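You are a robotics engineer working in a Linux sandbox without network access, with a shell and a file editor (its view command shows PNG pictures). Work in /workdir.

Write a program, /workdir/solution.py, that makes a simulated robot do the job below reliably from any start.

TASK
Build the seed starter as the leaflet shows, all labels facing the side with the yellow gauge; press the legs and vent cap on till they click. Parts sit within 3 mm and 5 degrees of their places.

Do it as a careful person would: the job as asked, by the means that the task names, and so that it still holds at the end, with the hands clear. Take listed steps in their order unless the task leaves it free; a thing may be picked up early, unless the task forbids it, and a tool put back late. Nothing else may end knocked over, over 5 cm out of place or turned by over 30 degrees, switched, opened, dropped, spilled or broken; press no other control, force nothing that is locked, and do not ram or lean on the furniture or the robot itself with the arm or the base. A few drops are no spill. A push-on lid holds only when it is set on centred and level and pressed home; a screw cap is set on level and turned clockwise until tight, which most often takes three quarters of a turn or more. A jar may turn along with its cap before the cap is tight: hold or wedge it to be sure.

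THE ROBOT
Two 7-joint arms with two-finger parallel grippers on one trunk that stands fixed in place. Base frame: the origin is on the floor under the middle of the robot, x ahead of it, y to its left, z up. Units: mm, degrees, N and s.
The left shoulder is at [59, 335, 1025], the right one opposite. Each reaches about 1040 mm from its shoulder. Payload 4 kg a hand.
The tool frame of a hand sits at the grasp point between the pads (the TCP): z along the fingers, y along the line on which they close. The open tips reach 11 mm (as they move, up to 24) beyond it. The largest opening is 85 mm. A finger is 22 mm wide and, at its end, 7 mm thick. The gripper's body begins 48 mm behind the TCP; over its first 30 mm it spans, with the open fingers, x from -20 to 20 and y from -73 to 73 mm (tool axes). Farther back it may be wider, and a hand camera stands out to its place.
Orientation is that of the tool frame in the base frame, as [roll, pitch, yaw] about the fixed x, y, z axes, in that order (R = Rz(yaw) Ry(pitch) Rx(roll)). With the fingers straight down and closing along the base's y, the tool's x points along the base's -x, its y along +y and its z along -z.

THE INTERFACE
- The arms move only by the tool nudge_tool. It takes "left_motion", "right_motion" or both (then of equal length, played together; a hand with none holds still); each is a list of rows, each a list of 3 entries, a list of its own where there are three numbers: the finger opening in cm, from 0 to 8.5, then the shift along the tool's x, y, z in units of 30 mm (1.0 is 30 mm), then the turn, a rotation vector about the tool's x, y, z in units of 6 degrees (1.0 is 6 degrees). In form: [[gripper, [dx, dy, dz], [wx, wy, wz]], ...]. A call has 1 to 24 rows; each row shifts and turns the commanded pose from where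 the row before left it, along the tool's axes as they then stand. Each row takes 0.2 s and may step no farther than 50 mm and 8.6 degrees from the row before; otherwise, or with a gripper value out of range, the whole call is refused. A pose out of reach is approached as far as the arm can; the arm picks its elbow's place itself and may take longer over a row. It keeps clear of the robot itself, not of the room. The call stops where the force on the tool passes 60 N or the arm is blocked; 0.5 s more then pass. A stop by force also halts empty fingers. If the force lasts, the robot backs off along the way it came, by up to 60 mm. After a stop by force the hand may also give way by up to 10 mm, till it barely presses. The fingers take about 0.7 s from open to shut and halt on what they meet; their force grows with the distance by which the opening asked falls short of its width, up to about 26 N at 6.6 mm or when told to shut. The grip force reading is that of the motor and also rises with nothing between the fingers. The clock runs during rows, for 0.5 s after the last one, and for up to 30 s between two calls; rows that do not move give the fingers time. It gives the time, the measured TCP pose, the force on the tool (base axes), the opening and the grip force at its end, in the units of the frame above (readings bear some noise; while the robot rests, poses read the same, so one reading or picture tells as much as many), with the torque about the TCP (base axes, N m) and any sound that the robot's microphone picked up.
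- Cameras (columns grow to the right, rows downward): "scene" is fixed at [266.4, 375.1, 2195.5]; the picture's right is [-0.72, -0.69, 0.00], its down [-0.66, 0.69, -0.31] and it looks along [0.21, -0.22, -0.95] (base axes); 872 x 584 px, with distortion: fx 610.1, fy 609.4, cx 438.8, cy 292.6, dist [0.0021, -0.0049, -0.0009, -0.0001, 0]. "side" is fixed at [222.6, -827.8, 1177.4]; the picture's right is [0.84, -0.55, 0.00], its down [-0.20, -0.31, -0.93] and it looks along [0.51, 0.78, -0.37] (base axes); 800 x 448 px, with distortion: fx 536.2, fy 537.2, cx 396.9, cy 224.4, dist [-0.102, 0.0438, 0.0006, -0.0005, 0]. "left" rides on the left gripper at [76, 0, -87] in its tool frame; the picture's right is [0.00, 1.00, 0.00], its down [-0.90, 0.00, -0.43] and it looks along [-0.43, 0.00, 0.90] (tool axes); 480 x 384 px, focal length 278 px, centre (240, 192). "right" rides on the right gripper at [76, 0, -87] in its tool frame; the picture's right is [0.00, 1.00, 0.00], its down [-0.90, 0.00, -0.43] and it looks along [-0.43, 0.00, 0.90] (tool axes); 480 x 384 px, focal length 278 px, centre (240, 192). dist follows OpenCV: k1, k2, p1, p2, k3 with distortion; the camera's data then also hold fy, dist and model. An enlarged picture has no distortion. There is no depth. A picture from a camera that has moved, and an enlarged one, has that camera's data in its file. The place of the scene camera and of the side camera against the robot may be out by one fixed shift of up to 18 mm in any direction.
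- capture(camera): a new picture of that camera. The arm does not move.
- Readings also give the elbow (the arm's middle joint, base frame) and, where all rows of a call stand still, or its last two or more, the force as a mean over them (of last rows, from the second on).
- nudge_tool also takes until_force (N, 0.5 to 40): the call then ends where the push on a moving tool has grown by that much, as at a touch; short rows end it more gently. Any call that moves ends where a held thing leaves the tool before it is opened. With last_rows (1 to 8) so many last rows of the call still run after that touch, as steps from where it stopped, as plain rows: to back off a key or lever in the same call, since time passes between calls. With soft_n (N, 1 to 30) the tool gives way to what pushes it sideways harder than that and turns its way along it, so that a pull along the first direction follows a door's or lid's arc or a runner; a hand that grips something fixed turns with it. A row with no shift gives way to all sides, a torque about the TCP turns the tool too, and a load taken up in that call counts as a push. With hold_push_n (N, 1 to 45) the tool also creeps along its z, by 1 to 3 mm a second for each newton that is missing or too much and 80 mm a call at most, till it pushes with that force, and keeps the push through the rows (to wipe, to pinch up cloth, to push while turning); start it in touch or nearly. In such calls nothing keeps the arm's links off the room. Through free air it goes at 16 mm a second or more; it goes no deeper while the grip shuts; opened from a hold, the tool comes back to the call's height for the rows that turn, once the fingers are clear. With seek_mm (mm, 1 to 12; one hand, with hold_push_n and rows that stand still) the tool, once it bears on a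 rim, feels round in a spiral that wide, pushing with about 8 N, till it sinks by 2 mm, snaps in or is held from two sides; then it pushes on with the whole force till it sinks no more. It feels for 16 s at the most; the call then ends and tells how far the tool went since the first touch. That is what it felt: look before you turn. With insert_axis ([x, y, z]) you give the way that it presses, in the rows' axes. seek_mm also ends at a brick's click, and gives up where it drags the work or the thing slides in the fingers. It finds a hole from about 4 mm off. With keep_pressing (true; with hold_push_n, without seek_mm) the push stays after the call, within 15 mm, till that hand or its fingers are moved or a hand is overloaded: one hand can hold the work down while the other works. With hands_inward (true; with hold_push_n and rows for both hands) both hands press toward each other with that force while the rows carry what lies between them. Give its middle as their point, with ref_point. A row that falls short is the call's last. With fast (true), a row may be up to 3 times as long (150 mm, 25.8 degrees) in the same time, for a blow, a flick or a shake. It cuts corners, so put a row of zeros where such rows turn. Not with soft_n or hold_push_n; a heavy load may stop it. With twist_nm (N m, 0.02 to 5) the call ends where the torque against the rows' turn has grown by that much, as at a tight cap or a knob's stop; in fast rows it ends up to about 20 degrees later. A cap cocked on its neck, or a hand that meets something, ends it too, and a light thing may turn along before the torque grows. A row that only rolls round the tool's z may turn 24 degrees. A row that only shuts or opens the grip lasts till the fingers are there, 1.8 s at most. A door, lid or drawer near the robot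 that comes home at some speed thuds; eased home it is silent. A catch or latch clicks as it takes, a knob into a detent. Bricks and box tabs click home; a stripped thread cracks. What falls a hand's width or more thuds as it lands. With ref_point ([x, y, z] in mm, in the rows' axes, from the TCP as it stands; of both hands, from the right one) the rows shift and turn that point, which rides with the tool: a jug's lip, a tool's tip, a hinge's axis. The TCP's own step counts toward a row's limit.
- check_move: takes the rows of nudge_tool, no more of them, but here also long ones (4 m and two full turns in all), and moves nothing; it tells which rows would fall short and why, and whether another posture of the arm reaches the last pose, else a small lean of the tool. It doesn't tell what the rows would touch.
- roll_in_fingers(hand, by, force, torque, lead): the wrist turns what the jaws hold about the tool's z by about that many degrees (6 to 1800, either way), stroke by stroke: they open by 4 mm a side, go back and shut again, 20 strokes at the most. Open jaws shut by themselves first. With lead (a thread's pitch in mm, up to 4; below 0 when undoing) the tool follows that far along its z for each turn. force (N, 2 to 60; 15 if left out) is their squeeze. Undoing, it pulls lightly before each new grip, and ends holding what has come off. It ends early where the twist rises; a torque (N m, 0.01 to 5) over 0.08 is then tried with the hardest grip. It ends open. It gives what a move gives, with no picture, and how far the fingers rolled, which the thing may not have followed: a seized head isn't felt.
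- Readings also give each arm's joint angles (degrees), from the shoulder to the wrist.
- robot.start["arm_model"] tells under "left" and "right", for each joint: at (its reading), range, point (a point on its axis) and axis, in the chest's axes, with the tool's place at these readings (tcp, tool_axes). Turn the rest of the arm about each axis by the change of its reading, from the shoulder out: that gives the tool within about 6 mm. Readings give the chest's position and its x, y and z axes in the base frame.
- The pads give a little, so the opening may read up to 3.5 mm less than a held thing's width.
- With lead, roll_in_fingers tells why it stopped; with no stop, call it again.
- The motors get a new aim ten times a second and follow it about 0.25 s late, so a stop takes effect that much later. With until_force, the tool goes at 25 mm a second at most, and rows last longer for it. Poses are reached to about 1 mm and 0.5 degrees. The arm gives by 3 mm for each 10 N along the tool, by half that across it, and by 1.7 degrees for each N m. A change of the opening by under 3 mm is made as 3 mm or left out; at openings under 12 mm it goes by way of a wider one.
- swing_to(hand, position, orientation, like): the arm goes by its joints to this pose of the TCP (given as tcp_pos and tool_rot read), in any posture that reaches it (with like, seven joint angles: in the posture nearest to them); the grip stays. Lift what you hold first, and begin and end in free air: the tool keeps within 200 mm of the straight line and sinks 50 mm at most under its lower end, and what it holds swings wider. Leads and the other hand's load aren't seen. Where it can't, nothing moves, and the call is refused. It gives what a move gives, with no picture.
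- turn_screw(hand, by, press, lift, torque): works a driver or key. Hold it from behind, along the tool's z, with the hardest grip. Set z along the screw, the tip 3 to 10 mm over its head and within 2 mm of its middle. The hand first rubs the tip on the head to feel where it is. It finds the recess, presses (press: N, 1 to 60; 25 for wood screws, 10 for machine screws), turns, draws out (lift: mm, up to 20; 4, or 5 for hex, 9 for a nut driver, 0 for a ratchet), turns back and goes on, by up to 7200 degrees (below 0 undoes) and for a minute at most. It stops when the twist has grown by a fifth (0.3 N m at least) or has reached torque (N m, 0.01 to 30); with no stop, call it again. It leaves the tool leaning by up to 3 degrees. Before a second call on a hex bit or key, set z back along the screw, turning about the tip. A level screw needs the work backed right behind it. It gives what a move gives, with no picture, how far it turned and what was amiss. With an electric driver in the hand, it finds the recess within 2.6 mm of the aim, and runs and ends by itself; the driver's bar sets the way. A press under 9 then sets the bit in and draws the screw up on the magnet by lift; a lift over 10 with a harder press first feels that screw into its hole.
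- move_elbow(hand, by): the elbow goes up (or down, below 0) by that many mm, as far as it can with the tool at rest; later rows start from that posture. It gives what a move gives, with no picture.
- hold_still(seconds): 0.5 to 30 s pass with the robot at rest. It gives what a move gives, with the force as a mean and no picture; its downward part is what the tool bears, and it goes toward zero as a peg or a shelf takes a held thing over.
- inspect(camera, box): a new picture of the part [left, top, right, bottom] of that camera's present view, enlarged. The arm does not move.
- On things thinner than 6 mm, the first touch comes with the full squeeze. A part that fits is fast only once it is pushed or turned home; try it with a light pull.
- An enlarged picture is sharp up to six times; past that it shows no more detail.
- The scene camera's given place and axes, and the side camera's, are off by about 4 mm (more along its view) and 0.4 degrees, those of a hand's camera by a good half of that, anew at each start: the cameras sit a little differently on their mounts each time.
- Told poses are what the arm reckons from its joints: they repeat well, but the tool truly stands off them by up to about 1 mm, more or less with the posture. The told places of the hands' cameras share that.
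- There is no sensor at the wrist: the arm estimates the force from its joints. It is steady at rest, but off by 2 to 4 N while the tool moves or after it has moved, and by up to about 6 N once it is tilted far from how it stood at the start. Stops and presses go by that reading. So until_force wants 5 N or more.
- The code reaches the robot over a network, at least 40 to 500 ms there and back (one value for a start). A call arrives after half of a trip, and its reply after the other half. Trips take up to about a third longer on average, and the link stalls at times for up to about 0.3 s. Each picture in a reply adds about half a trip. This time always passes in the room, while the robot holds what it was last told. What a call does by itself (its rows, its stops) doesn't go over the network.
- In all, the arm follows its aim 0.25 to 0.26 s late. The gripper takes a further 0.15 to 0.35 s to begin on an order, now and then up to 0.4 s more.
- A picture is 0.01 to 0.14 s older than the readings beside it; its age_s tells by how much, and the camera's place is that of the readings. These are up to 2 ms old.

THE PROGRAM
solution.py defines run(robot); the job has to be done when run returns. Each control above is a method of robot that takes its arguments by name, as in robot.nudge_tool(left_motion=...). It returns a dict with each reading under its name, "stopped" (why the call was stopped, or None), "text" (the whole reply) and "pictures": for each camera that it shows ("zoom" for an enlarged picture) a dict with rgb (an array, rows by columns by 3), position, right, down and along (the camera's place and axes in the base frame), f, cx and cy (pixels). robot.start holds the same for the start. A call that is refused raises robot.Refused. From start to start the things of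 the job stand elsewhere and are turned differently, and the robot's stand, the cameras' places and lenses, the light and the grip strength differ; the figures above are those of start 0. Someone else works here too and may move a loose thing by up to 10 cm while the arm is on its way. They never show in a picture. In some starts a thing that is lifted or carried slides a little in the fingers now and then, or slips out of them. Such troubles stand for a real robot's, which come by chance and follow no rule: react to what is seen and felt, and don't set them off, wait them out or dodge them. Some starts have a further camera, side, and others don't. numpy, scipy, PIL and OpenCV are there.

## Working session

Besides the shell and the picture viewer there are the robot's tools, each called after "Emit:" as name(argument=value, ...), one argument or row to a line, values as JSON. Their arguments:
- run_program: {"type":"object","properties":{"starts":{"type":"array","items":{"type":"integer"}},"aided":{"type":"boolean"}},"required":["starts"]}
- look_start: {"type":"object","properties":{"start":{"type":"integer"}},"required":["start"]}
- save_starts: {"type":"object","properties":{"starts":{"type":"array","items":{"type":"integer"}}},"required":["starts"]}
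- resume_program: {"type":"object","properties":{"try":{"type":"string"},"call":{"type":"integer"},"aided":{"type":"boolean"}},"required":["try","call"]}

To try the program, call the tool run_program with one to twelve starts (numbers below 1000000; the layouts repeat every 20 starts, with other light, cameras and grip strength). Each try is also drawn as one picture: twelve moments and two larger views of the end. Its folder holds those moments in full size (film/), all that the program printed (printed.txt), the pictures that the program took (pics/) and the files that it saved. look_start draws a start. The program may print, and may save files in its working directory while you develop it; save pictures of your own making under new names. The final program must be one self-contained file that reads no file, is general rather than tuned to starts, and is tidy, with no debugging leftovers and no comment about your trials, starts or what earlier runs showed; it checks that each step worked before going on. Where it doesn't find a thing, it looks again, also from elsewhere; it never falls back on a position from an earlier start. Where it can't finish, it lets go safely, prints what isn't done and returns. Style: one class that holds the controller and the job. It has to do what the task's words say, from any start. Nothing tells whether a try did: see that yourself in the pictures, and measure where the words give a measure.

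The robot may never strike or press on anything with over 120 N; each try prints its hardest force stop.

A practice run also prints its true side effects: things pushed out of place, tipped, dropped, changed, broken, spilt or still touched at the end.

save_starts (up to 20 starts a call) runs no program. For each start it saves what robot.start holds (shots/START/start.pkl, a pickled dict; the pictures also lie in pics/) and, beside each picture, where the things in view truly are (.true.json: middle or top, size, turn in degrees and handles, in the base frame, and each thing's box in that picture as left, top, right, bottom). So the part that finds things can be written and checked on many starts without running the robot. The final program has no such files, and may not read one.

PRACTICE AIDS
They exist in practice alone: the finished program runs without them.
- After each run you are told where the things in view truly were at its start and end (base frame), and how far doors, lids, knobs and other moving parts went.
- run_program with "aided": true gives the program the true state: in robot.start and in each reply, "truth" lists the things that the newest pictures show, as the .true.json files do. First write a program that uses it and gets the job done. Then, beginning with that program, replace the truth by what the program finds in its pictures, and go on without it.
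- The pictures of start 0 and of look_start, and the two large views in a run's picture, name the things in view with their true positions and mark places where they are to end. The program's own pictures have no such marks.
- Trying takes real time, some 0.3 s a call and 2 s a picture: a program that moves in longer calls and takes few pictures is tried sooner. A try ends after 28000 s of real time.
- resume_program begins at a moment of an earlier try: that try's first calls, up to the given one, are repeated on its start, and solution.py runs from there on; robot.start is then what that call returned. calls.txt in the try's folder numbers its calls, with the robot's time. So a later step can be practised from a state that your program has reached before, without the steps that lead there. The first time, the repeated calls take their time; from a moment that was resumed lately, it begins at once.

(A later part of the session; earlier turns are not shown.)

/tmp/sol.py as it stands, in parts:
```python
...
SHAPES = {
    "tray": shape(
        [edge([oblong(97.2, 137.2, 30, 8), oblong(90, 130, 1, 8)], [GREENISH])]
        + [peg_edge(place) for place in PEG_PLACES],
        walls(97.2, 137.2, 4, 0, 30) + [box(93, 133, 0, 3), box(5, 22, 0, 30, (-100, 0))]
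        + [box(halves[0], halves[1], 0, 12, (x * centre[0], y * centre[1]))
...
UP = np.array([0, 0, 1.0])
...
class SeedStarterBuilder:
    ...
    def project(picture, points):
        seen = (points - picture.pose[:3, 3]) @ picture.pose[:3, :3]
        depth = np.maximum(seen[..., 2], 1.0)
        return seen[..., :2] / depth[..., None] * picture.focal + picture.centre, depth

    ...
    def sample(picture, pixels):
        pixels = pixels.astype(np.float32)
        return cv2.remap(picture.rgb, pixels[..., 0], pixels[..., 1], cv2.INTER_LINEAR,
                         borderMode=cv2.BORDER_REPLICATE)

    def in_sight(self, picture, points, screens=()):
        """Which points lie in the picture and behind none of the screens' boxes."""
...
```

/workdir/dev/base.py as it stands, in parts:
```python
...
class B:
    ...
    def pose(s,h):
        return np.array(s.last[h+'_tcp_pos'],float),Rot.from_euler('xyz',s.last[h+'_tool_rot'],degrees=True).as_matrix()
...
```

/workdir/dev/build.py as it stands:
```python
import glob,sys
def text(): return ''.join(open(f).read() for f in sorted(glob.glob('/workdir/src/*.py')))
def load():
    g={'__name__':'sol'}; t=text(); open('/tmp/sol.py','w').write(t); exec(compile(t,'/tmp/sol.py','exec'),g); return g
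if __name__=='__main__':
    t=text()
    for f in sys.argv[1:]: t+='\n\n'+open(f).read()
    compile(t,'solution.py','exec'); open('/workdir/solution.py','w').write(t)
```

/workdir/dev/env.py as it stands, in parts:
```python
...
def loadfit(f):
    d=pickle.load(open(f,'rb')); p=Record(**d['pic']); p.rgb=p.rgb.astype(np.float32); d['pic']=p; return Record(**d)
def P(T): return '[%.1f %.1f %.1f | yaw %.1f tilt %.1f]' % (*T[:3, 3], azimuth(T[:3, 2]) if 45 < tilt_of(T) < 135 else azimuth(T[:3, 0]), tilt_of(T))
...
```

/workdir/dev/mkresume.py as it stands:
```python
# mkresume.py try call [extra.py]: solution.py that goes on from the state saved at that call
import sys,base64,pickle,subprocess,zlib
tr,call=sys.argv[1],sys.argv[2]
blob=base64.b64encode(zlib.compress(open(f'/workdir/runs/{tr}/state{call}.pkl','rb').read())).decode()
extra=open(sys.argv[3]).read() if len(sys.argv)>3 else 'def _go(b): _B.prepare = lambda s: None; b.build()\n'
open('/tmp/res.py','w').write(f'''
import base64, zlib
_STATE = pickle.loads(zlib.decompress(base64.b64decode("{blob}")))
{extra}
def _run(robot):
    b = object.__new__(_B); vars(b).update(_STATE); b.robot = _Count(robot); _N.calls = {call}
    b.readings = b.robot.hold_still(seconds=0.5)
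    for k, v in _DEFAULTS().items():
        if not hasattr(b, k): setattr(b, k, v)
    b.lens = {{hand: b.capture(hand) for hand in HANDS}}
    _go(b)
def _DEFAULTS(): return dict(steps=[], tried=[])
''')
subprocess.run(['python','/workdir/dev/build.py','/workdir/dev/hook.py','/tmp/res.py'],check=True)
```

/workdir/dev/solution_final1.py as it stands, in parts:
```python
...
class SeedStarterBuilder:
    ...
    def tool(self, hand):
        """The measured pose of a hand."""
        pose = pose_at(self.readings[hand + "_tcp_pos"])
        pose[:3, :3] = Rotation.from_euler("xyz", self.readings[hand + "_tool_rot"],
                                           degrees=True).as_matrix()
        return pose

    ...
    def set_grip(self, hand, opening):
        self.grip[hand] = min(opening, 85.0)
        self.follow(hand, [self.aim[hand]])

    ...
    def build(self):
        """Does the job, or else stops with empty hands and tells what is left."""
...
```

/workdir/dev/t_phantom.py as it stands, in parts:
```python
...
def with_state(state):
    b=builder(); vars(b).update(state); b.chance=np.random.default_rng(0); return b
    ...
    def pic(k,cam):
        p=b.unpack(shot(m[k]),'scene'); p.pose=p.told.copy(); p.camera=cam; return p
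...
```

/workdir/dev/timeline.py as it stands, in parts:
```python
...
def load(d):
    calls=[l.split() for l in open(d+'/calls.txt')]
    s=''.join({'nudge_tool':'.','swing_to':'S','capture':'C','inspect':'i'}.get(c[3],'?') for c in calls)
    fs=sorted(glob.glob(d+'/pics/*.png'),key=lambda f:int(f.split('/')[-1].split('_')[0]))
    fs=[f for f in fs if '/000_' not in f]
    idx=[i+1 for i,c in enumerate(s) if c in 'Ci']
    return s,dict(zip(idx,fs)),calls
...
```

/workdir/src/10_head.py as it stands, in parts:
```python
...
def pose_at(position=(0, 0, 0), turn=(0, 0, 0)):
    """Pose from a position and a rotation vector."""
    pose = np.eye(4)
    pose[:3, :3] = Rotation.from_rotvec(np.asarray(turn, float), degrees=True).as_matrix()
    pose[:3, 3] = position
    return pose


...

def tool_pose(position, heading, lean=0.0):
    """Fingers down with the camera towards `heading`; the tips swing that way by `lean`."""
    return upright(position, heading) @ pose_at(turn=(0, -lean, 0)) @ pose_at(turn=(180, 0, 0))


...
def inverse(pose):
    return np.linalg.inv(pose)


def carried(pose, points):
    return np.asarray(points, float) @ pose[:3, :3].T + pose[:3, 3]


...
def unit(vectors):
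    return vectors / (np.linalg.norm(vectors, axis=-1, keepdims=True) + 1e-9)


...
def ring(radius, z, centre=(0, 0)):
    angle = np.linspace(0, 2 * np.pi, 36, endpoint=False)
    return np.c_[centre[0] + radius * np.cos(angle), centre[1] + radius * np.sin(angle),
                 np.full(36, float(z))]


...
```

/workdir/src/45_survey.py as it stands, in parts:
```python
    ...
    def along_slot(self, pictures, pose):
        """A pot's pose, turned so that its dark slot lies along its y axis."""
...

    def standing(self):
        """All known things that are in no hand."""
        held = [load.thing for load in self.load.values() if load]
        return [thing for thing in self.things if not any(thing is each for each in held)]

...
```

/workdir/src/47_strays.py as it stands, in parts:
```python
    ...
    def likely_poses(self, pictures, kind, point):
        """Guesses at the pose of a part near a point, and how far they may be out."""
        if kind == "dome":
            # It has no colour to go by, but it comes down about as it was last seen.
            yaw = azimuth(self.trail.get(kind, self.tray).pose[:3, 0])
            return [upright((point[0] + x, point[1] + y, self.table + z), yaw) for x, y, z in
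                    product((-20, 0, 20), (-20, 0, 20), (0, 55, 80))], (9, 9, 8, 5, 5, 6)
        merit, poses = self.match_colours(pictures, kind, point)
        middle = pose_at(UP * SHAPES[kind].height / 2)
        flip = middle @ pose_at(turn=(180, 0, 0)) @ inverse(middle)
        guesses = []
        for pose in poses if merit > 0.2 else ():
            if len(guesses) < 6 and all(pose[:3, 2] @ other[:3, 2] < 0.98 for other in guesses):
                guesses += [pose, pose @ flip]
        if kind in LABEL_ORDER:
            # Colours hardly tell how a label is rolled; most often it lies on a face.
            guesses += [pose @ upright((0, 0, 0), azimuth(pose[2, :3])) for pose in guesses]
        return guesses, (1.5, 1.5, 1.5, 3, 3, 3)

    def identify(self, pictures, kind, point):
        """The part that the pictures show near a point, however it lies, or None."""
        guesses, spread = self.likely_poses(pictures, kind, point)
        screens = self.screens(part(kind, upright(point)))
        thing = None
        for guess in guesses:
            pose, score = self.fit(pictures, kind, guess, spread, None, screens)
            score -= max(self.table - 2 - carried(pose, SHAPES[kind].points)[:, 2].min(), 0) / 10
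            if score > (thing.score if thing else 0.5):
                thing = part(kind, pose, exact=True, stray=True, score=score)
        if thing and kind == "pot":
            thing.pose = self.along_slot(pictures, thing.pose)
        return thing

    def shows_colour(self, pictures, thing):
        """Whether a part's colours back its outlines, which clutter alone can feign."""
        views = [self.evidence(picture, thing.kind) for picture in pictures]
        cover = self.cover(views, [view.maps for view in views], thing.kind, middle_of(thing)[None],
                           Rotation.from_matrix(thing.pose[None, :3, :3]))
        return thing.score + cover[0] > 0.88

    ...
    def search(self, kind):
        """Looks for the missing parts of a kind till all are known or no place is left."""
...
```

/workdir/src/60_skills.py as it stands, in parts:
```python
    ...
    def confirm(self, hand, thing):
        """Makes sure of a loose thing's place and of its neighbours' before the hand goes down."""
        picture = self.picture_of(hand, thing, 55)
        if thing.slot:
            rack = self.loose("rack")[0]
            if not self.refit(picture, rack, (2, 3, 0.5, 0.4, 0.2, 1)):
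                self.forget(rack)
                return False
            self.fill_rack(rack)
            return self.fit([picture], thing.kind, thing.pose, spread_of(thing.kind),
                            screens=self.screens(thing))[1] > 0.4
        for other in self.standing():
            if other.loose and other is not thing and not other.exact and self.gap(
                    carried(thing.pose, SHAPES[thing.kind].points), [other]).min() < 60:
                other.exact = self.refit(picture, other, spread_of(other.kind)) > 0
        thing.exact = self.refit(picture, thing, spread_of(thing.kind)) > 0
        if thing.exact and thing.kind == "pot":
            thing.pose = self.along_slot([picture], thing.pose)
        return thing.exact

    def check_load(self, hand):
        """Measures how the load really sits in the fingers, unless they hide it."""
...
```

```bash
cd /workdir && python - <<'E'
def sub(f,a,b):
    t=open(f).read(); assert t.count(a)==1,(f,a,t.count(a)); open(f,'w').write(t.replace(a,b))
sub('src/10_head.py','''def tool_pose(position''','''def overturned(pose, height):
    """A part's pose with foot and top changed over."""
    return pose @ pose_at((0, 0, height), (180, 0, 0))


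def tool_pose(position''')
sub('src/47_strays.py','''        middle = pose_at(UP * SHAPES[kind].height / 2)
        flip = middle @ pose_at(turn=(180, 0, 0)) @ inverse(middle)
''','')
sub('src/47_strays.py',"guesses += [pose, pose @ flip]","guesses += [pose, overturned(pose, SHAPES[kind].height)]")
sub('src/47_strays.py','''        if thing and kind == "pot":
            thing.pose = self.along_slot(pictures, thing.pose)
''','''        if thing and kind == "pot":
            thing.pose = self.along_slot(pictures, thing.pose)
        if thing and kind == "cap":
            thing.pose = self.holes_on_top(pictures, thing.pose)
''')
sub('src/60_skills.py','''            thing.pose = self.along_slot([picture], thing.pose)
''','''            thing.pose = self.along_slot([picture], thing.pose)
        if thing.exact and thing.kind == "cap":
            thing.pose = self.holes_on_top([picture], thing.pose)
''')
sub('src/45_survey.py','''    def standing(self):''','''    def holes_on_top(self, pictures, pose):
        """A cap's pose, overturned if its holes show on its foot or are missing from its top."""
        height = SHAPES["cap"].height
        other = overturned(pose, height)

        def speckle(face):
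            points, total = carried(face, ring(10, height)), 0
            for picture in pictures:
                facing = unit(picture.pose[:3, 3] - points[0]) @ face[:3, 2]
                light = np.log(self.sample(picture, self.project(picture, points)[0][None]) + 8)
                if facing > 0.3 and self.in_sight(picture, points).all():
                    total += facing * (abs(np.diff(light[0, :, 1])).mean() - 0.12)
            return total
        return max((pose, other), key=speckle)

    def standing(self):''')
E
cd dev && cat > t_cap2.py <<'E'
from t_phantom import *
def val(b,pic,face):
    pts=carried(face,ring(10,16)); f=unit(pic.pose[:3,3]-pts[0])@face[:3,2]
    l=np.log(b.sample(pic,b.project(pic,pts)[0][None])+8)
    return f,abs(np.diff(l[0,:,1])).mean()
d=pickle.load(open('/workdir/runs/037_start40/id755.pkl','rb')); b=with_state(d['state'])
pics=[Record(**p) for p in d['pics']]
for p in pics: p.rgb=p.rgb.astype(np.float32)
t=b.identify(pics,'cap',d['point']); print(P(t.pose),t.score,b.shows_colour(pics,t),[np.round(val(b,p,overturned(t.pose,16)),2) for p in pics])
import re
vals=[]
for log in sorted(glob.glob('/workdir/runs/0[23]*/log.txt')):
    L=open(log).read().split('\n')
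    for i,l in enumerate(L):
        if '> pick cap' in l:
            m=re.search(r'(f\d+) cap',' '.join(L[i+1:i+4]))
            if m and os.path.exists(log[:-7]+m[1]+'.pkl'):
                f=loadfit(log[:-7]+m[1]+'.pkl'); vals.append((log.split('/')[3],*val(b,f.pic,f.pose)))
print('upright',np.sort([v[2] for v in vals if v[0][:3]!='037']).round(2)); print('facing min',min(v[1] for v in vals))
print('flipped',np.sort([v[2] for v in vals if v[0][:3]=='037']).round(2))
E
python t_cap2.py
```

```text
[576.0 329.9 759.1 | yaw 72.6 tilt 178.7] 0.9166666666666666 True [array([1.  , 0.02]), array([0.95, 0.04]), array([0.96, 0.04])]
upright [0.69 0.73 0.76 0.76 0.77 0.78 0.8  0.8  0.83 0.83 0.84 0.85 0.85 0.85 0.86 0.87 0.88 0.89 0.91 0.94 0.95 0.95 0.96 0.98]
facing min 0.9305309594280028
flipped [0.02 0.03 0.03 0.03 0.03 0.03 0.03 0.03 0.03 0.03 0.04]
```

```bash
cd /workdir && sed -i 's/abs(np.diff(light\[0, :, 1\])).mean() - 0.12)/abs(np.diff(light[0, :, 1])).mean() - 0.2)/' src/45_survey.py && cat > dev/x_few.py <<'E'
def _go(b):
    _B.prepare = lambda s: None
    _p = _B.persist
    _B.persist = lambda s, a, d, n, t: _p(s, a, d, min(n, 6), t)
    b.build()
E
python dev/mkresume.py 036_start40 743 dev/x_few.py; cat > dev/last.sh <<'E'
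#!/bin/bash
cd /workdir; cp dev/solution_final1.py solution.py; d=$(ls -d runs/* | tail -1); echo $d
grep -E "DROPPED|FAIL|GLIDE|HEARD|STOP|GAVE|Trace|IDENT|> tap|< pick|> pick|> unload|> set_down|tick_off|Error" $d/log.txt | sed 's/^ *//' | cut -c1-${1:-130} | head -${2:-30}
E
chmod +x dev/last.sh
```

```text
(no output)
```

Emit:
resume_program(
  try="036_start40",
  call=743,
)

```text
start 40: the program ran to its end; ended at 1742 s after 72 calls; force stops 0; side effects: none; picture: runs/038_start40/film.png
truly, at the start (base frame, mm): pot deck middle [852.0, -336.0, 758.0], turned -76.0 degrees; sown pot middle [555.0, 393.0, 770.0], turned -118.0 degrees; sown pot middle [624.0, 282.0, 770.0], turned -137.0 degrees; sown pot middle [557.0, 174.0, 770.0], turned 71.0 degrees; sown pot middle [609.0, 546.0, 770.0], turned 13.0 degrees; sown pot middle [882.0, 163.0, 770.0], turned -60.0 degrees; sown pot middle [553.0, 16.0, 770.0], turned -151.0 degrees; red pot label middle [635.0, -314.0, 786.0], turned -94.0 degrees; yellow pot label middle [644.0, -200.0, 786.0], turned -94.0 degrees; blue pot label middle [638.0, -276.0, 786.0], turned -94.0 degrees; red pot label middle [641.0, -238.0, 786.0], turned -94.0 degrees; yellow pot label middle [632.0, -352.0, 786.0], turned -94.0 degrees; blue pot label middle [630.0, -390.0, 786.0], turned -94.0 degrees; humidity dome middle [911.0, 409.0, 794.0], turned 16.0 degrees; deck leg middle [694.0, -224.0, 748.0], turned 94.0 degrees; deck leg middle [557.0, -69.0, 748.0], turned 34.0 degrees
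truly, at the end (base frame, mm): pot deck middle [718.0, 19.0, 791.0], turned -90.0 degrees; sown pot middle [681.0, 19.0, 774.0], turned 90.0 degrees; sown pot middle [681.0, 79.0, 774.0], turned -90.0 degrees; sown pot middle [753.0, -42.0, 774.0], turned 90.0 degrees; sown pot middle [681.0, -41.0, 774.0], turned -90.0 degrees; sown pot middle [753.0, 18.0, 774.0], turned -90.0 degrees; sown pot middle [753.0, 78.0, 774.0], turned -90.0 degrees; red pot label middle [681.0, 79.0, 812.0], turned -90.0 degrees; yellow pot label middle [753.0, 19.0, 812.0], turned -90.0 degrees; blue pot label middle [753.0, -41.0, 812.0], turned -90.0 degrees; red pot label middle [752.0, 78.0, 812.0], turned -90.0 degrees; yellow pot label middle [681.0, 18.0, 812.0], turned -90.0 degrees; blue pot label middle [681.0, -42.0, 812.0], turned -89.0 degrees; humidity dome middle [719.0, 19.0, 845.0], turned -90.0 degrees; deck leg middle [766.0, -83.0, 769.0], turned -1.0 degrees; deck leg middle [666.0, -83.0, 769.0], turned 36.0 degrees
```

```bash
/workdir/dev/last.sh
```

```text
runs/038_start40
IDENT cap @755 ('[576.1 329.8 759.1 | yaw 18.9 tilt 177.9]', 0.91)
> pick cap[576.1 329.8 759.1 | yaw 18.9 tilt 177.9] plan(left cost 14.1 lean 45 w 38 play 16 drop 0 ASIDE) [717.5 19.5 887.2 | yaw
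< pick plan(left cost 14.1 lean 45 w 38 play 16 drop 0 ASIDE)
> set_down left [599.4 332.8 759.7 | yaw 120.0 tilt 90.0] @761 t=1624
> pick cap[599.4 332.8 759.7 | yaw 120.0 tilt 90.0] plan(left cost 7.1 lean -30 w 38 play 16 drop 0 ASIDE) [717.5 19.5 887.2 | yaw
< pick plan(left cost 7.1 lean -30 w 38 play 16 drop 0 ASIDE)
> set_down left [595.4 339.7 740.7 | yaw 150.0 tilt 0.0] @777 t=1662
> pick cap[595.4 339.7 740.7 | yaw 150.0 tilt 0.0] plan(left cost 0.3 lean 20 w 38 play 16 drop 0) [717.5 19.5 887.2 | yaw 0.1 til
< pick plan(left cost 0.3 lean 20 w 38 play 16 drop 0)
HEARD snap @807
> tick_off cap[718.3 18.6 890.0 | yaw -165.2 tilt 0.3] cap[715.7 19.9 887.2 | yaw 0.1 tilt 0.0] @813 t=1735
```

```bash
cd /workdir && cat > dev/x_drop.py <<'E'
# drops chosen parts part-way through their first carry
_D = Record(todo=None, carrying=False)
_carry = _B.carry
def _carry2(self, hand, goal):
    if _D.todo is None:
        seed = int(abs(sum(self.robot.start['left_tcp_pos'])) * 10); rng = np.random.default_rng(seed)
        sets = [{'deck': 0, 'pot': 2, 'blue label': 0, 'cap': 0}, {'pot': 4, 'yellow label': 1, 'dome': 0, 'cap': 0}, {'deck': 0, 'dome': 0, 'cap': 0}]
        _D.todo = {k: [n, rng.uniform(0.4, 1.0)] for k, n in sets[seed % 3].items()}; log('INJECT', _D.todo)
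    load = self.load[hand]; kind = load.thing.kind
    far = np.linalg.norm((goal - self.aim[hand])[:2, 3]) > 100
    if far and kind in _D.todo:
        _D.todo[kind][0] -= 1
        if _D.todo[kind][0] < 0: _D.carrying = _D.todo.pop(kind)[1]
    return _carry(self, hand, goal)
_B.carry = _carry2
_follow = _B.follow
def _follow2(self, hand, poses, **k):
    if not _D.carrying: return _follow(self, hand, poses, **k)
    share, _D.carrying = _D.carrying, False
    way = np.cumsum([0] + [np.linalg.norm((a - b)[:2, 3]) for a, b in zip(poses, poses[1:])])
    if not _follow(self, hand, poses[:int(np.searchsorted(way, share * way[-1])) + 1]): return False
    load = self.load[hand]
    log('DROPPED', load.thing.kind, '%.2f' % share, P(self.tool(hand) @ load.hold), '@%d' % _N.calls)
    self.set_grip(hand, max(load.width + 6, 12)); self.set_grip(hand, 0)
    return False
_B.follow = _follow2
E
awk 'length>100' src/*.py; python dev/build.py dev/hook.py dev/x_drop.py
```

```text
(no output)
```

Emit:
run_program(
  starts=[0,1,2,5,9,12,13,15,18],
  aided=true,
)

```text
start 0: the program ran to its end; ended at 1702 s after 722 calls; force stops 0; side effects: none; picture: runs/039_start0/film.png
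truly, at the start (base frame, mm): pot deck middle [852.0, -336.0, 758.0], turned -76.0 degrees; sown pot middle [555.0, 393.0, 770.0], turned -118.0 degrees; sown pot middle [624.0, 282.0, 770.0], turned -137.0 degrees; sown pot middle [557.0, 174.0, 770.0], turned 71.0 degrees; sown pot middle [609.0, 546.0, 770.0], turned 13.0 degrees; sown pot middle [882.0, 163.0, 770.0], turned -60.0 degrees; sown pot middle [553.0, 16.0, 770.0], turned -151.0 degrees; red pot label middle [635.0, -314.0, 786.0], turned -94.0 degrees; yellow pot label middle [644.0, -200.0, 786.0], turned -94.0 degrees; blue pot label middle [638.0, -276.0, 786.0], turned -94.0 degrees; red pot label middle [641.0, -238.0, 786.0], turned -94.0 degrees; yellow pot label middle [632.0, -352.0, 786.0], turned -94.0 degrees; blue pot label middle [630.0, -390.0, 786.0], turned -94.0 degrees; humidity dome middle [911.0, 409.0, 794.0], turned 16.0 degrees; deck leg middle [694.0, -224.0, 748.0], turned 94.0 degrees; deck leg middle [557.0, -69.0, 748.0], turned 34.0 degrees
truly, at the end (base frame, mm): pot deck middle [716.0, 19.0, 791.0], turned -90.0 degrees; sown pot middle [680.0, 19.0, 774.0], turned 90.0 degrees; sown pot middle [680.0, 80.0, 774.0], turned 90.0 degrees; sown pot middle [752.0, -40.0, 774.0], turned 90.0 degrees; sown pot middle [680.0, -40.0, 774.0], turned -90.0 degrees; sown pot middle [752.0, 20.0, 774.0], turned -90.0 degrees; sown pot middle [752.0, 80.0, 774.0], turned -90.0 degrees; red pot label middle [680.0, 79.0, 812.0], turned -90.0 degrees; yellow pot label middle [752.0, 19.0, 812.0], turned -90.0 degrees; blue pot label middle [751.0, -40.0, 812.0], turned -90.0 degrees; red pot label middle [751.0, 79.0, 812.0], turned -90.0 degrees; yellow pot label middle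 [680.0, 20.0, 812.0], turned -90.0 degrees; blue pot label middle [680.0, -39.0, 812.0], turned -90.0 degrees; humidity dome middle [718.0, 19.0, 845.0], turned -90.0 degrees; deck leg middle [766.0, 122.0, 769.0], turned 57.0 degrees; deck leg middle [766.0, -82.0, 769.0], turned -1.0 degrees

start 1: the program ran to its end; ended at 3376 s after 1484 calls; force stops 0; side effects: none; picture: runs/039_start1/film.png
truly, at the start (base frame, mm): pot deck middle [735.0, -441.0, 760.0], turned 91.0 degrees; sown pot middle [475.0, 158.0, 770.0], turned 88.0 degrees; sown pot middle [582.0, 444.0, 770.0], turned 90.0 degrees; sown pot middle [569.0, 203.0, 770.0], turned -1.0 degrees; sown pot middle [462.0, 319.0, 770.0], turned -11.0 degrees; sown pot middle [543.0, 315.0, 770.0], turned -102.0 degrees; sown pot middle [775.0, 68.0, 770.0], turned 97.0 degrees; red pot label middle [571.0, -405.0, 786.0], turned -96.0 degrees; yellow pot label middle [583.0, -292.0, 786.0], turned -96.0 degrees; blue pot label middle [575.0, -367.0, 786.0], turned -96.0 degrees; red pot label middle [579.0, -329.0, 786.0], turned -96.0 degrees; yellow pot label middle [567.0, -443.0, 786.0], turned -96.0 degrees; blue pot label middle [563.0, -481.0, 786.0], turned -96.0 degrees; humidity dome middle [801.0, 295.0, 794.0], turned -151.0 degrees; deck leg middle [490.0, -462.0, 748.0], turned -79.0 degrees; deck leg middle [528.0, -230.0, 748.0], turned -22.0 degrees
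truly, at the end (base frame, mm): pot deck middle [616.0, -30.0, 791.0], turned -90.0 degrees; sown pot middle [652.0, -91.0, 774.0], turned 90.0 degrees; sown pot middle [580.0, -90.0, 774.0], turned -90.0 degrees; sown pot middle [652.0, -30.0, 774.0], turned -90.0 degrees; sown pot middle [580.0, -30.0, 774.0], turned -90.0 degrees; sown pot middle [580.0, 30.0, 774.0], turned -90.0 degrees; sown pot middle [652.0, 30.0, 774.0], turned 90.0 degrees; red pot label middle [580.0, 30.0, 812.0], turned -90.0 degrees; yellow pot label middle [652.0, -30.0, 812.0], turned -90.0 degrees; blue pot label middle [652.0, -92.0, 812.0], turned -89.0 degrees; red pot label middle [652.0, 29.0, 812.0], turned -90.0 degrees; yellow pot label middle [580.0, -30.0, 812.0], turned -90.0 degrees; blue pot label middle [580.0, -88.0, 812.0], turned -89.0 degrees; humidity dome middle [616.0, -32.0, 845.0], turned -89.0 degrees; deck leg middle [566.0, -133.0, 769.0], turned 2.0 degrees; deck leg middle [666.0, -133.0, 769.0], turned -1.0 degrees
Failed in finding a cap that can be taken. Not in place: cap.

start 2: the program ran to its end; ended at 1375 s after 622 calls; force stops 0; side effects: none; picture: runs/039_start2/film.png
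truly, at the start (base frame, mm): pot deck middle [581.0, -190.0, 760.0], turned -88.0 degrees; sown pot middle [337.0, 255.0, 770.0], turned -81.0 degrees; sown pot middle [682.0, 314.0, 770.0], turned 70.0 degrees; sown pot middle [433.0, 470.0, 770.0], turned -47.0 degrees; sown pot middle [482.0, 615.0, 770.0], turned 106.0 degrees; sown pot middle [351.0, 483.0, 770.0], turned -80.0 degrees; sown pot middle [457.0, 345.0, 770.0], turned 72.0 degrees; red pot label middle [444.0, -186.0, 786.0], turned -94.0 degrees; yellow pot label middle [453.0, -72.0, 786.0], turned -94.0 degrees; blue pot label middle [447.0, -148.0, 786.0], turned -94.0 degrees; red pot label middle [450.0, -110.0, 786.0], turned -94.0 degrees; yellow pot label middle [442.0, -223.0, 786.0], turned -94.0 degrees; blue pot label middle [439.0, -261.0, 786.0], turned -94.0 degrees; humidity dome middle [669.0, 500.0, 794.0], turned -153.0 degrees; deck leg middle [321.0, -183.0, 748.0], turned 65.0 degrees; deck leg middle [308.0, 81.0, 748.0], turned -107.0 degrees
truly, at the end (base frame, mm): pot deck middle [516.0, 121.0, 791.0], turned -90.0 degrees; sown pot middle [552.0, 60.0, 774.0], turned -90.0 degrees; sown pot middle [552.0, 180.0, 774.0], turned 90.0 degrees; sown pot middle [480.0, 180.0, 774.0], turned -90.0 degrees; sown pot middle [480.0, 60.0, 774.0], turned -90.0 degrees; sown pot middle [480.0, 120.0, 774.0], turned 90.0 degrees; sown pot middle [552.0, 120.0, 774.0], turned -90.0 degrees; red pot label middle [480.0, 181.0, 812.0], turned -90.0 degrees; yellow pot label middle [552.0, 119.0, 812.0], turned -90.0 degrees; blue pot label middle [552.0, 61.0, 812.0], turned 88.0 degrees; red pot label middle [552.0, 181.0, 812.0], turned -90.0 degrees; yellow pot label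 middle [480.0, 119.0, 812.0], turned -90.0 degrees; blue pot label middle [480.0, 60.0, 812.0], turned -90.0 degrees; humidity dome middle [517.0, 120.0, 845.0], turned -90.0 degrees; deck leg middle [466.0, 18.0, 769.0], turned 30.0 degrees; deck leg middle [566.0, 222.0, 769.0], turned 14.0 degrees

start 5: the program ran to its end; ended at 2079 s after 1040 calls; force stops 0; side effects: none; picture: runs/039_start5/film.png
truly, at the start (base frame, mm): pot deck middle [682.0, -401.0, 759.0], turned -112.0 degrees; sown pot middle [443.0, 415.0, 770.0], turned -162.0 degrees; sown pot middle [420.0, 186.0, 770.0], turned 24.0 degrees; sown pot middle [408.0, 72.0, 770.0], turned 90.0 degrees; sown pot middle [642.0, 489.0, 770.0], turned 11.0 degrees; sown pot middle [415.0, 282.0, 770.0], turned -64.0 degrees; sown pot middle [509.0, 211.0, 770.0], turned -55.0 degrees; red pot label middle [477.0, -317.0, 786.0], turned -88.0 degrees; yellow pot label middle [473.0, -203.0, 786.0], turned -88.0 degrees; blue pot label middle [476.0, -279.0, 786.0], turned -88.0 degrees; red pot label middle [474.0, -241.0, 786.0], turned -88.0 degrees; yellow pot label middle [479.0, -355.0, 786.0], turned -88.0 degrees; blue pot label middle [480.0, -393.0, 786.0], turned -88.0 degrees; humidity dome middle [645.0, 282.0, 794.0], turned -90.0 degrees; deck leg middle [453.0, -527.0, 748.0], turned -44.0 degrees; deck leg middle [389.0, -213.0, 748.0], turned 19.0 degrees
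truly, at the end (base frame, mm): pot deck middle [567.0, -30.0, 791.0], turned 90.0 degrees; sown pot middle [531.0, 31.0, 774.0], turned 90.0 degrees; sown pot middle [602.0, -29.0, 775.0], turned 90.0 degrees; sown pot middle [602.0, 31.0, 774.0], turned 90.0 degrees; sown pot middle [531.0, -30.0, 774.0], turned -88.0 degrees; sown pot middle [602.0, -89.0, 774.0], turned -90.0 degrees; sown pot middle [530.0, -90.0, 774.0], turned -90.0 degrees; red pot label middle [531.0, 29.0, 812.0], turned -90.0 degrees; yellow pot label middle [601.0, -26.0, 812.0], turned -91.0 degrees; blue pot label middle [603.0, -88.0, 812.0], turned -91.0 degrees; red pot label middle [602.0, 32.0, 812.0], turned -90.0 degrees; yellow pot label middle [532.0, -28.0, 812.0], turned -88.0 degrees; blue pot label middle [530.0, -88.0, 812.0], turned -90.0 degrees; humidity dome middle [536.0, 72.0, 846.0], turned 130.0 degrees; deck leg middle [516.0, -132.0, 769.0], turned -121.0 degrees; deck leg middle [616.0, -132.0, 769.0], turned 0.0 degrees
Failed in finding a dome that can be taken. Not in place: dome, cap.

start 9: the program ran to its end; ended at 1614 s after 796 calls; force stops 0; side effects: none; picture: runs/039_start9/film.png
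truly, at the start (base frame, mm): pot deck middle [630.0, -303.0, 760.0], turned -99.0 degrees; sown pot middle [537.0, 517.0, 770.0], turned -154.0 degrees; sown pot middle [356.0, 191.0, 770.0], turned 49.0 degrees; sown pot middle [477.0, 227.0, 770.0], turned 79.0 degrees; sown pot middle [419.0, 419.0, 770.0], turned 130.0 degrees; sown pot middle [375.0, 542.0, 770.0], turned -34.0 degrees; sown pot middle [453.0, 309.0, 770.0], turned 100.0 degrees; red pot label middle [445.0, -316.0, 786.0], turned -97.0 degrees; yellow pot label middle [459.0, -203.0, 786.0], turned -97.0 degrees; blue pot label middle [450.0, -279.0, 786.0], turned -97.0 degrees; red pot label middle [455.0, -241.0, 786.0], turned -97.0 degrees; yellow pot label middle [440.0, -354.0, 786.0], turned -97.0 degrees; blue pot label middle [435.0, -392.0, 786.0], turned -97.0 degrees; humidity dome middle [773.0, 373.0, 794.0], turned 40.0 degrees; deck leg middle [344.0, -4.0, 748.0], turned 135.0 degrees; deck leg middle [696.0, -112.0, 748.0], turned -57.0 degrees
truly, at the end (base frame, mm): pot deck middle [514.0, 19.0, 791.0], turned -90.0 degrees; sown pot middle [479.0, 20.0, 774.0], turned 90.0 degrees; sown pot middle [551.0, 20.0, 774.0], turned 90.0 degrees; sown pot middle [550.0, 80.0, 774.0], turned 90.0 degrees; sown pot middle [478.0, 80.0, 774.0], turned 90.0 degrees; sown pot middle [479.0, -40.0, 774.0], turned -90.0 degrees; sown pot middle [551.0, -40.0, 774.0], turned 90.0 degrees; red pot label middle [478.0, 81.0, 812.0], turned -90.0 degrees; yellow pot label middle [551.0, 21.0, 812.0], turned -90.0 degrees; blue pot label middle [551.0, -39.0, 812.0], turned -90.0 degrees; red pot label middle [550.0, 81.0, 812.0], turned -90.0 degrees; yellow pot label middle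 [479.0, 20.0, 812.0], turned -90.0 degrees; blue pot label middle [478.0, -41.0, 812.0], turned -89.0 degrees; humidity dome middle [515.0, 18.0, 845.0], turned -90.0 degrees; deck leg middle [565.0, 122.0, 769.0], turned 2.0 degrees; deck leg middle [566.0, -82.0, 769.0], turned -121.0 degrees

start 12: the program ran to its end; ended at 1509 s after 744 calls; force stops 0; side effects: none; picture: runs/039_start12/film.png
truly, at the start (base frame, mm): pot deck middle [862.0, -175.0, 760.0], turned -86.0 degrees; sown pot middle [556.0, 519.0, 770.0], turned 129.0 degrees; sown pot middle [555.0, 432.0, 770.0], turned -82.0 degrees; sown pot middle [562.0, 300.0, 770.0], turned -28.0 degrees; sown pot middle [642.0, 532.0, 770.0], turned -110.0 degrees; sown pot middle [644.0, 443.0, 770.0], turned -55.0 degrees; sown pot middle [658.0, 352.0, 770.0], turned -84.0 degrees; red pot label middle [642.0, -169.0, 786.0], turned -98.0 degrees; yellow pot label middle [657.0, -56.0, 786.0], turned -98.0 degrees; blue pot label middle [647.0, -132.0, 786.0], turned -98.0 degrees; red pot label middle [652.0, -94.0, 786.0], turned -98.0 degrees; yellow pot label middle [636.0, -207.0, 786.0], turned -98.0 degrees; blue pot label middle [631.0, -245.0, 786.0], turned -98.0 degrees; humidity dome middle [784.0, 476.0, 794.0], turned -91.0 degrees; deck leg middle [733.0, -388.0, 748.0], turned -19.0 degrees; deck leg middle [542.0, -61.0, 748.0], turned -40.0 degrees
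truly, at the end (base frame, mm): pot deck middle [715.0, 121.0, 791.0], turned -90.0 degrees; sown pot middle [679.0, 120.0, 774.0], turned 90.0 degrees; sown pot middle [678.0, 181.0, 774.0], turned 90.0 degrees; sown pot middle [751.0, 122.0, 774.0], turned 90.0 degrees; sown pot middle [679.0, 60.0, 774.0], turned 90.0 degrees; sown pot middle [751.0, 61.0, 774.0], turned -91.0 degrees; sown pot middle [751.0, 181.0, 774.0], turned -90.0 degrees; red pot label middle [679.0, 182.0, 812.0], turned -90.0 degrees; yellow pot label middle [751.0, 121.0, 812.0], turned -90.0 degrees; blue pot label middle [751.0, 62.0, 812.0], turned -91.0 degrees; red pot label middle [751.0, 182.0, 812.0], turned -90.0 degrees; yellow pot label middle [679.0, 118.0, 812.0], turned -89.0 degrees; blue pot label middle [680.0, 60.0, 812.0], turned -90.0 degrees; humidity dome middle [717.0, 121.0, 845.0], turned -90.0 degrees; deck leg middle [665.0, 223.0, 769.0], turned 1.0 degrees; deck leg middle [765.0, 223.0, 769.0], turned 0.0 degrees

start 13: the program ran to its end; ended at 2060 s after 1069 calls; force stops 0; side effects: none; picture: runs/039_start13/film.png
truly, at the start (base frame, mm): pot deck middle [872.0, -328.0, 760.0], turned -41.0 degrees; sown pot middle [633.0, 467.0, 770.0], turned 4.0 degrees; sown pot middle [547.0, 368.0, 770.0], turned -91.0 degrees; sown pot middle [646.0, 281.0, 770.0], turned 19.0 degrees; sown pot middle [772.0, 292.0, 770.0], turned -167.0 degrees; sown pot middle [561.0, 558.0, 770.0], turned 42.0 degrees; sown pot middle [563.0, 149.0, 770.0], turned -63.0 degrees; red pot label middle [644.0, -274.0, 786.0], turned -89.0 degrees; yellow pot label middle [642.0, -160.0, 786.0], turned -89.0 degrees; blue pot label middle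 [643.0, -236.0, 786.0], turned -89.0 degrees; red pot label middle [642.0, -198.0, 786.0], turned -89.0 degrees; yellow pot label middle [645.0, -312.0, 786.0], turned -89.0 degrees; blue pot label middle [646.0, -350.0, 786.0], turned -89.0 degrees; humidity dome middle [837.0, 462.0, 794.0], turned 91.0 degrees; deck leg middle [544.0, -90.0, 748.0], turned 118.0 degrees; deck leg middle [544.0, 59.0, 748.0], turned -159.0 degrees
truly, at the end (base frame, mm): pot deck middle [717.0, 70.0, 791.0], turned 90.0 degrees; sown pot middle [681.0, 69.0, 774.0], turned -90.0 degrees; sown pot middle [681.0, 129.0, 774.0], turned -90.0 degrees; sown pot middle [753.0, 130.0, 774.0], turned 90.0 degrees; sown pot middle [753.0, 10.0, 774.0], turned 90.0 degrees; sown pot middle [681.0, 9.0, 774.0], turned -90.0 degrees; sown pot middle [753.0, 70.0, 774.0], turned -90.0 degrees; red pot label middle [642.0, -274.0, 786.0], turned -88.0 degrees; yellow pot label middle [629.0, -189.0, 767.0], turned 2.0 degrees; blue pot label middle [754.0, 71.0, 812.0], turned -90.0 degrees; red pot label middle [753.0, 129.0, 812.0], turned -90.0 degrees; yellow pot label middle [753.0, 71.0, 843.0], turned -89.0 degrees; blue pot label middle [644.0, -350.0, 786.0], turned -88.0 degrees; humidity dome middle [837.0, 462.0, 794.0], turned 91.0 degrees; deck leg middle [766.0, -31.0, 769.0], turned 1.0 degrees; deck leg middle [666.0, -31.0, 769.0], turned 13.0 degrees
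Failed in fitting the yellow label in. Not in place: yellow label, blue label, red label, yellow label, blue label, dome, cap.

start 15: the program ran to its end; ended at 1531 s after 735 calls; force stops 0; side effects: none; picture: runs/039_start15/film.png
truly, at the start (base frame, mm): pot deck middle [817.0, -300.0, 759.0], turned 48.0 degrees; sown pot middle [706.0, 454.0, 770.0], turned -96.0 degrees; sown pot middle [557.0, 134.0, 770.0], turned -91.0 degrees; sown pot middle [563.0, 385.0, 770.0], turned -94.0 degrees; sown pot middle [675.0, 549.0, 770.0], turned -38.0 degrees; sown pot middle [686.0, 343.0, 770.0], turned 141.0 degrees; sown pot middle [635.0, 261.0, 770.0], turned -19.0 degrees; red pot label middle [646.0, -261.0, 786.0], turned -90.0 degrees; yellow pot label middle [646.0, -147.0, 786.0], turned -90.0 degrees; blue pot label middle [646.0, -223.0, 786.0], turned -90.0 degrees; red pot label middle [646.0, -185.0, 786.0], turned -90.0 degrees; yellow pot label middle [646.0, -299.0, 786.0], turned -90.0 degrees; blue pot label middle [646.0, -337.0, 786.0], turned -90.0 degrees; humidity dome middle [862.0, 374.0, 794.0], turned -83.0 degrees; deck leg middle [547.0, 23.0, 748.0], turned 61.0 degrees; deck leg middle [899.0, -73.0, 748.0], turned -43.0 degrees
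truly, at the end (base frame, mm): pot deck middle [715.0, 70.0, 791.0], turned 90.0 degrees; sown pot middle [679.0, 129.0, 774.0], turned -90.0 degrees; sown pot middle [751.0, 70.0, 774.0], turned -90.0 degrees; sown pot middle [752.0, 10.0, 774.0], turned -90.0 degrees; sown pot middle [679.0, 70.0, 774.0], turned -90.0 degrees; sown pot middle [680.0, 10.0, 774.0], turned -90.0 degrees; sown pot middle [751.0, 130.0, 774.0], turned -90.0 degrees; red pot label middle [680.0, 129.0, 812.0], turned -89.0 degrees; yellow pot label middle [752.0, 70.0, 812.0], turned -90.0 degrees; blue pot label middle [752.0, 10.0, 812.0], turned -90.0 degrees; red pot label middle [751.0, 131.0, 812.0], turned -90.0 degrees; yellow pot label middle [679.0, 70.0, 812.0], turned -90.0 degrees; blue pot label middle [680.0, 9.0, 812.0], turned -90.0 degrees; humidity dome middle [717.0, 70.0, 845.0], turned -90.0 degrees; deck leg middle [766.0, -32.0, 769.0], turned -2.0 degrees; deck leg middle [666.0, -32.0, 769.0], turned 21.0 degrees

start 18: the program ran to its end; ended at 5075 s after 1929 calls; force stops 0; side effects: starter vent is still touched; picture: runs/039_start18/film.png
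truly, at the start (base frame, mm): pot deck middle [664.0, -333.0, 760.0], turned -102.0 degrees; sown pot middle [403.0, 539.0, 770.0], turned -72.0 degrees; sown pot middle [404.0, 406.0, 770.0], turned -92.0 degrees; sown pot middle [740.0, 151.0, 770.0], turned -32.0 degrees; sown pot middle [490.0, 487.0, 770.0], turned 104.0 degrees; sown pot middle [506.0, 310.0, 770.0], turned 178.0 degrees; sown pot middle [714.0, 67.0, 770.0], turned 86.0 degrees; red pot label middle [507.0, -314.0, 786.0], turned -87.0 degrees; yellow pot label middle [501.0, -200.0, 786.0], turned -87.0 degrees; blue pot label middle [505.0, -276.0, 786.0], turned -87.0 degrees; red pot label middle [503.0, -238.0, 786.0], turned -87.0 degrees; yellow pot label middle [509.0, -352.0, 786.0], turned -87.0 degrees; blue pot label middle [511.0, -390.0, 786.0], turned -87.0 degrees; humidity dome middle [768.0, 357.0, 794.0], turned -87.0 degrees; deck leg middle [442.0, -249.0, 748.0], turned 5.0 degrees; deck leg middle [373.0, -277.0, 748.0], turned 76.0 degrees
truly, at the end (base frame, mm): pot deck middle [564.0, 70.0, 791.0], turned -89.0 degrees; sown pot middle [528.0, 11.0, 774.0], turned 91.0 degrees; sown pot middle [527.0, 131.0, 774.0], turned 90.0 degrees; sown pot middle [599.0, 71.0, 774.0], turned -89.0 degrees; sown pot middle [527.0, 71.0, 774.0], turned -89.0 degrees; sown pot middle [600.0, 11.0, 774.0], turned 91.0 degrees; sown pot middle [599.0, 131.0, 774.0], turned 90.0 degrees; red pot label middle [527.0, 131.0, 812.0], turned -89.0 degrees; yellow pot label middle [599.0, 71.0, 812.0], turned -88.0 degrees; blue pot label middle [600.0, 11.0, 812.0], turned -89.0 degrees; red pot label middle [599.0, 131.0, 812.0], turned -90.0 degrees; yellow pot label middle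 [527.0, 71.0, 812.0], turned -89.0 degrees; blue pot label middle [527.0, 11.0, 812.0], turned -90.0 degrees; humidity dome middle [565.0, 70.0, 845.0], turned 91.0 degrees; deck leg middle [515.0, -31.0, 769.0], turned -10.0 degrees; deck leg middle [514.0, 173.0, 769.0], turned 93.0 degrees
Failed in finding a cap that can be taken. Not in place: cap.
```

```bash
cd /workdir && cp dev/solution_final1.py solution.py; for d in runs/039_*; do echo "== $d"; grep -E "DROPPED|FAIL|GAVE|Trace|IDENT|> tap|> unload|Error" $d/log.txt | sed 's/^ *//; s/np.float64//; s/ | yaw//' | grep -v "FAIL carrying" | cut -c1-80 | uniq | head -16 | tr '\n' ';'; echo; done
```

```text
== runs/039_start0
IDENT leg @188 ('[665.4 -5.9 744.6 18.2 tilt 0.2]', 0.84);DROPPED deck 0.45 [789.6 -172.7 812.9 7.3 tilt 1.8] @285;IDENT deck @301 ('[801.2 -172.2 771.7 7.3 tilt 14.1]', 0.9);IDENT pot @407 ('[576.8 145.6 740.2 -12.9 tilt 0.8]', 0.7);FAIL keeping hold of the pot;IDENT pot @471 ('[679.0 18.8 745.5 179.9 tilt 1.5]', 0.91);DROPPED dome 0.95 [704.6 68.5 868.2 3.3 tilt 0.3] @614;IDENT dome @629 ('[703.3 67.0 811.6 4.4 tilt 19.2]', 0.72);DROPPED cap 0.89 [672.6 43.1 913.7 26.8 tilt 0.7] @684;IDENT cap @697 ('[672.3 43.5 875.5 98.0 tilt 0.6]', 0.99);
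== runs/039_start1
DROPPED deck 0.50 [671.7 -220.0 838.6 97.6 tilt 2.5] @220;IDENT deck @236 ('[762.1 -256.3 752.4 104.7 tilt 5.5]', 0.77);FAIL gripping the pot;IDENT pot @295 ('[610.0 152.9 740.9 92.0 tilt 0.5]', 0.94);DROPPED dome 0.91 [607.1 6.3 866.9 175.8 tilt 0.3] @524;IDENT dome @537 ('[610.9 8.7 801.6 175.9 tilt 2.5]', 0.81);DROPPED cap 0.56 [523.1 -70.3 890.9 35.5 tilt 0.3] @572;IDENT cap @595 None;IDENT cap @613 None;IDENT cap @622 None;IDENT cap @634 None;IDENT cap @647 None;FAIL finding a cap that can be taken;IDENT cap @675 None;IDENT cap @693 None;IDENT cap @703 None;
== runs/039_start12
DROPPED deck 0.51 [776.7 -3.1 824.2 1.4 tilt 0.4] @218;IDENT deck @234 None;IDENT deck @249 ('[787.5 -42.8 764.8 -2.4 tilt 12.5]', (0.76));IDENT deck @256 ('[789.6 16.4 779.0 -2.4 tilt 12.2]', 0.6);FAIL gripping the deck;DROPPED dome 0.64 [660.9 246.0 867.3 -0.4 tilt 0.4] @543;IDENT dome @557 ('[640.4 245.9 779.1 -4.9 tilt 18.0]', 0.78);DROPPED cap 0.63 [643.1 131.3 915.6 32.3 tilt 0.4] @589;IDENT cap @603 None;IDENT cap @617 None;IDENT cap @627 None;IDENT cap @640 None;> unload left @701 t=1429;IDENT cap @721 ('[583.6 342.6 740.2 121.1 tilt 3.4]', 0.91);
== runs/039_start13
FAIL gripping the leg;IDENT leg @106 ('[538.1 -98.9 749.3 55.5 tilt 88.2]', 0.98);DROPPED deck 0.46 [755.3 -153.5 848.2 110.9 tilt 2.0] @258;IDENT deck @271 ('[771.9 -162.0 771.8 112.5 tilt 172.4]', 0.86);FAIL finding a deck that can be taken;FAIL finding the yellow label at its place;IDENT yellow label @467 None;IDENT yellow label @478 None;FAIL finding the yellow label at its place;IDENT yellow label @510 None;IDENT yellow label @517 None;FAIL finding the yellow label at its place;IDENT yellow label @550 None;IDENT yellow label @558 None;IDENT yellow label @568 None;FAIL seeing the yellow label on its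 seat;
== runs/039_start15
DROPPED deck 0.92 [721.4 51.1 811.0 177.8 tilt 0.1] @246;IDENT deck @259 ('[719.6 52.5 792.6 -1.4 tilt 0.8]', 0.79);DROPPED pot 0.47 [700.6 212.5 819.4 25.7 tilt 0.2] @328;IDENT pot @341 ('[729.5 239.4 759.0 68.4 tilt 85.1]', 0.84);DROPPED blue label 0.68 [699.8 9.6 819.4 -0.4 tilt 0.3] @547;> unload left @550 t=1177;DROPPED cap 0.86 [665.5 69.3 914.2 14.0 tilt 0.1] @698;IDENT cap @711 ('[665.8 69.1 872.8 96.5 tilt 0.6]', 0.88);
== runs/039_start18
IDENT leg @240 ('[559.8 99.4 751.6 107.3 tilt 90.2]', 1.0);DROPPED deck 0.65 [596.1 -51.1 841.5 176.5 tilt 0.3] @287;IDENT deck @301 ('[599.2 7.8 794.2 177.8 tilt 13.5]', 0.65);FAIL seeing the deck on its seat;IDENT deck @330 ('[565.9 8.0 774.8 -0.1 tilt 15.3]', 0.76);FAIL lifting the pot;IDENT pot @373 ('[730.7 56.6 758.7 -12.8 tilt 85.3]', 0.9);FAIL lifting the pot;IDENT pot @390 ('[792.0 26.3 740.3 -171.5 tilt 0.3]', 0.81);FAIL lifting the pot;IDENT pot @476 ('[402.7 401.9 740.6 -1.6 tilt 1.0]', 0.84);IDENT pot @495 ('[398.5 384.3 741.6 171.9 tilt 0.4]', 0.79);DROPPED dome 0.41 [609.2 283.1 866.9 1.4 tilt 0.3] @680;IDENT dome @693 ('[598.3 288.7 771.3 2.8 tilt 15.3]', 0.69);DROPPED cap 0.69 [476.0 69.2 898.7 33.7 tilt 0.4] @774;IDENT cap @797 None;
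== runs/039_start2
DROPPED deck 0.54 [584.9 -13.7 813.9 1.1 tilt 0.6] @209;IDENT deck @226 ('[605.9 -51.0 764.7 -171.5 tilt 10.0]', 0.84);DROPPED pot 0.79 [528.0 57.8 819.8 1.2 tilt 0.2] @304;IDENT pot @319 ('[533.5 61.9 785.4 0.1 tilt 51.1]', 0.89);DROPPED blue label 0.92 [514.3 80.6 819.5 -0.3 tilt 0.2] @463;IDENT blue label @476 ('[507.2 81.9 806.2 -2.2 tilt 90.0]', 0.99);
== runs/039_start5
DROPPED deck 0.45 [532.2 -244.8 844.3 168.6 tilt 1.6] @214;IDENT deck @233 ('[565.0 -272.1 767.8 -174.4 tilt 1.6]', 0.92);IDENT pot @302 ('[490.9 137.2 765.7 134.1 tilt 86.4]', 0.87);DROPPED dome 0.76 [557.1 42.5 866.8 -142.6 tilt 0.1] @563;IDENT dome @576 None;FAIL finding a dome that can be taken;IDENT dome @616 None;FAIL finding a dome that can be taken;IDENT dome @660 None;FAIL finding a dome that can be taken;IDENT dome @706 None;FAIL finding a dome that can be taken;IDENT dome @751 None;FAIL finding the dome at its place;IDENT dome @785 None;FAIL finding a dome that can be taken;
== runs/039_start9
DROPPED pot 0.99 [481.3 24.2 821.2 1.2 tilt 0.1] @337;IDENT pot @351 ('[480.3 38.1 785.5 -90.0 tilt 53.5]', 0.89);DROPPED yellow label 0.46 [534.2 -213.8 779.7 -3.5 tilt 0.4] @494;IDENT yellow label @510 None;IDENT yellow label @528 None;IDENT yellow label @535 None;IDENT yellow label @542 None;IDENT yellow label @571 None;IDENT yellow label @581 None;FAIL finding a yellow label that can be taken;IDENT yellow label @591 ('[534.4 -214.7 739.8 -5.1 tilt 0.9]', 1.0);DROPPED dome 0.85 [510.7 74.8 867.2 175.3 tilt 0.2] @639;IDENT dome @653 None;FAIL finding a dome that can be taken;IDENT dome @692 ('[501.2 106.9 791.9 -174.9 tilt 12.7]', 0.76);DROPPED cap 0.76 [559.6 105.1 890.8 -82.1 tilt 0.2] @760;
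```

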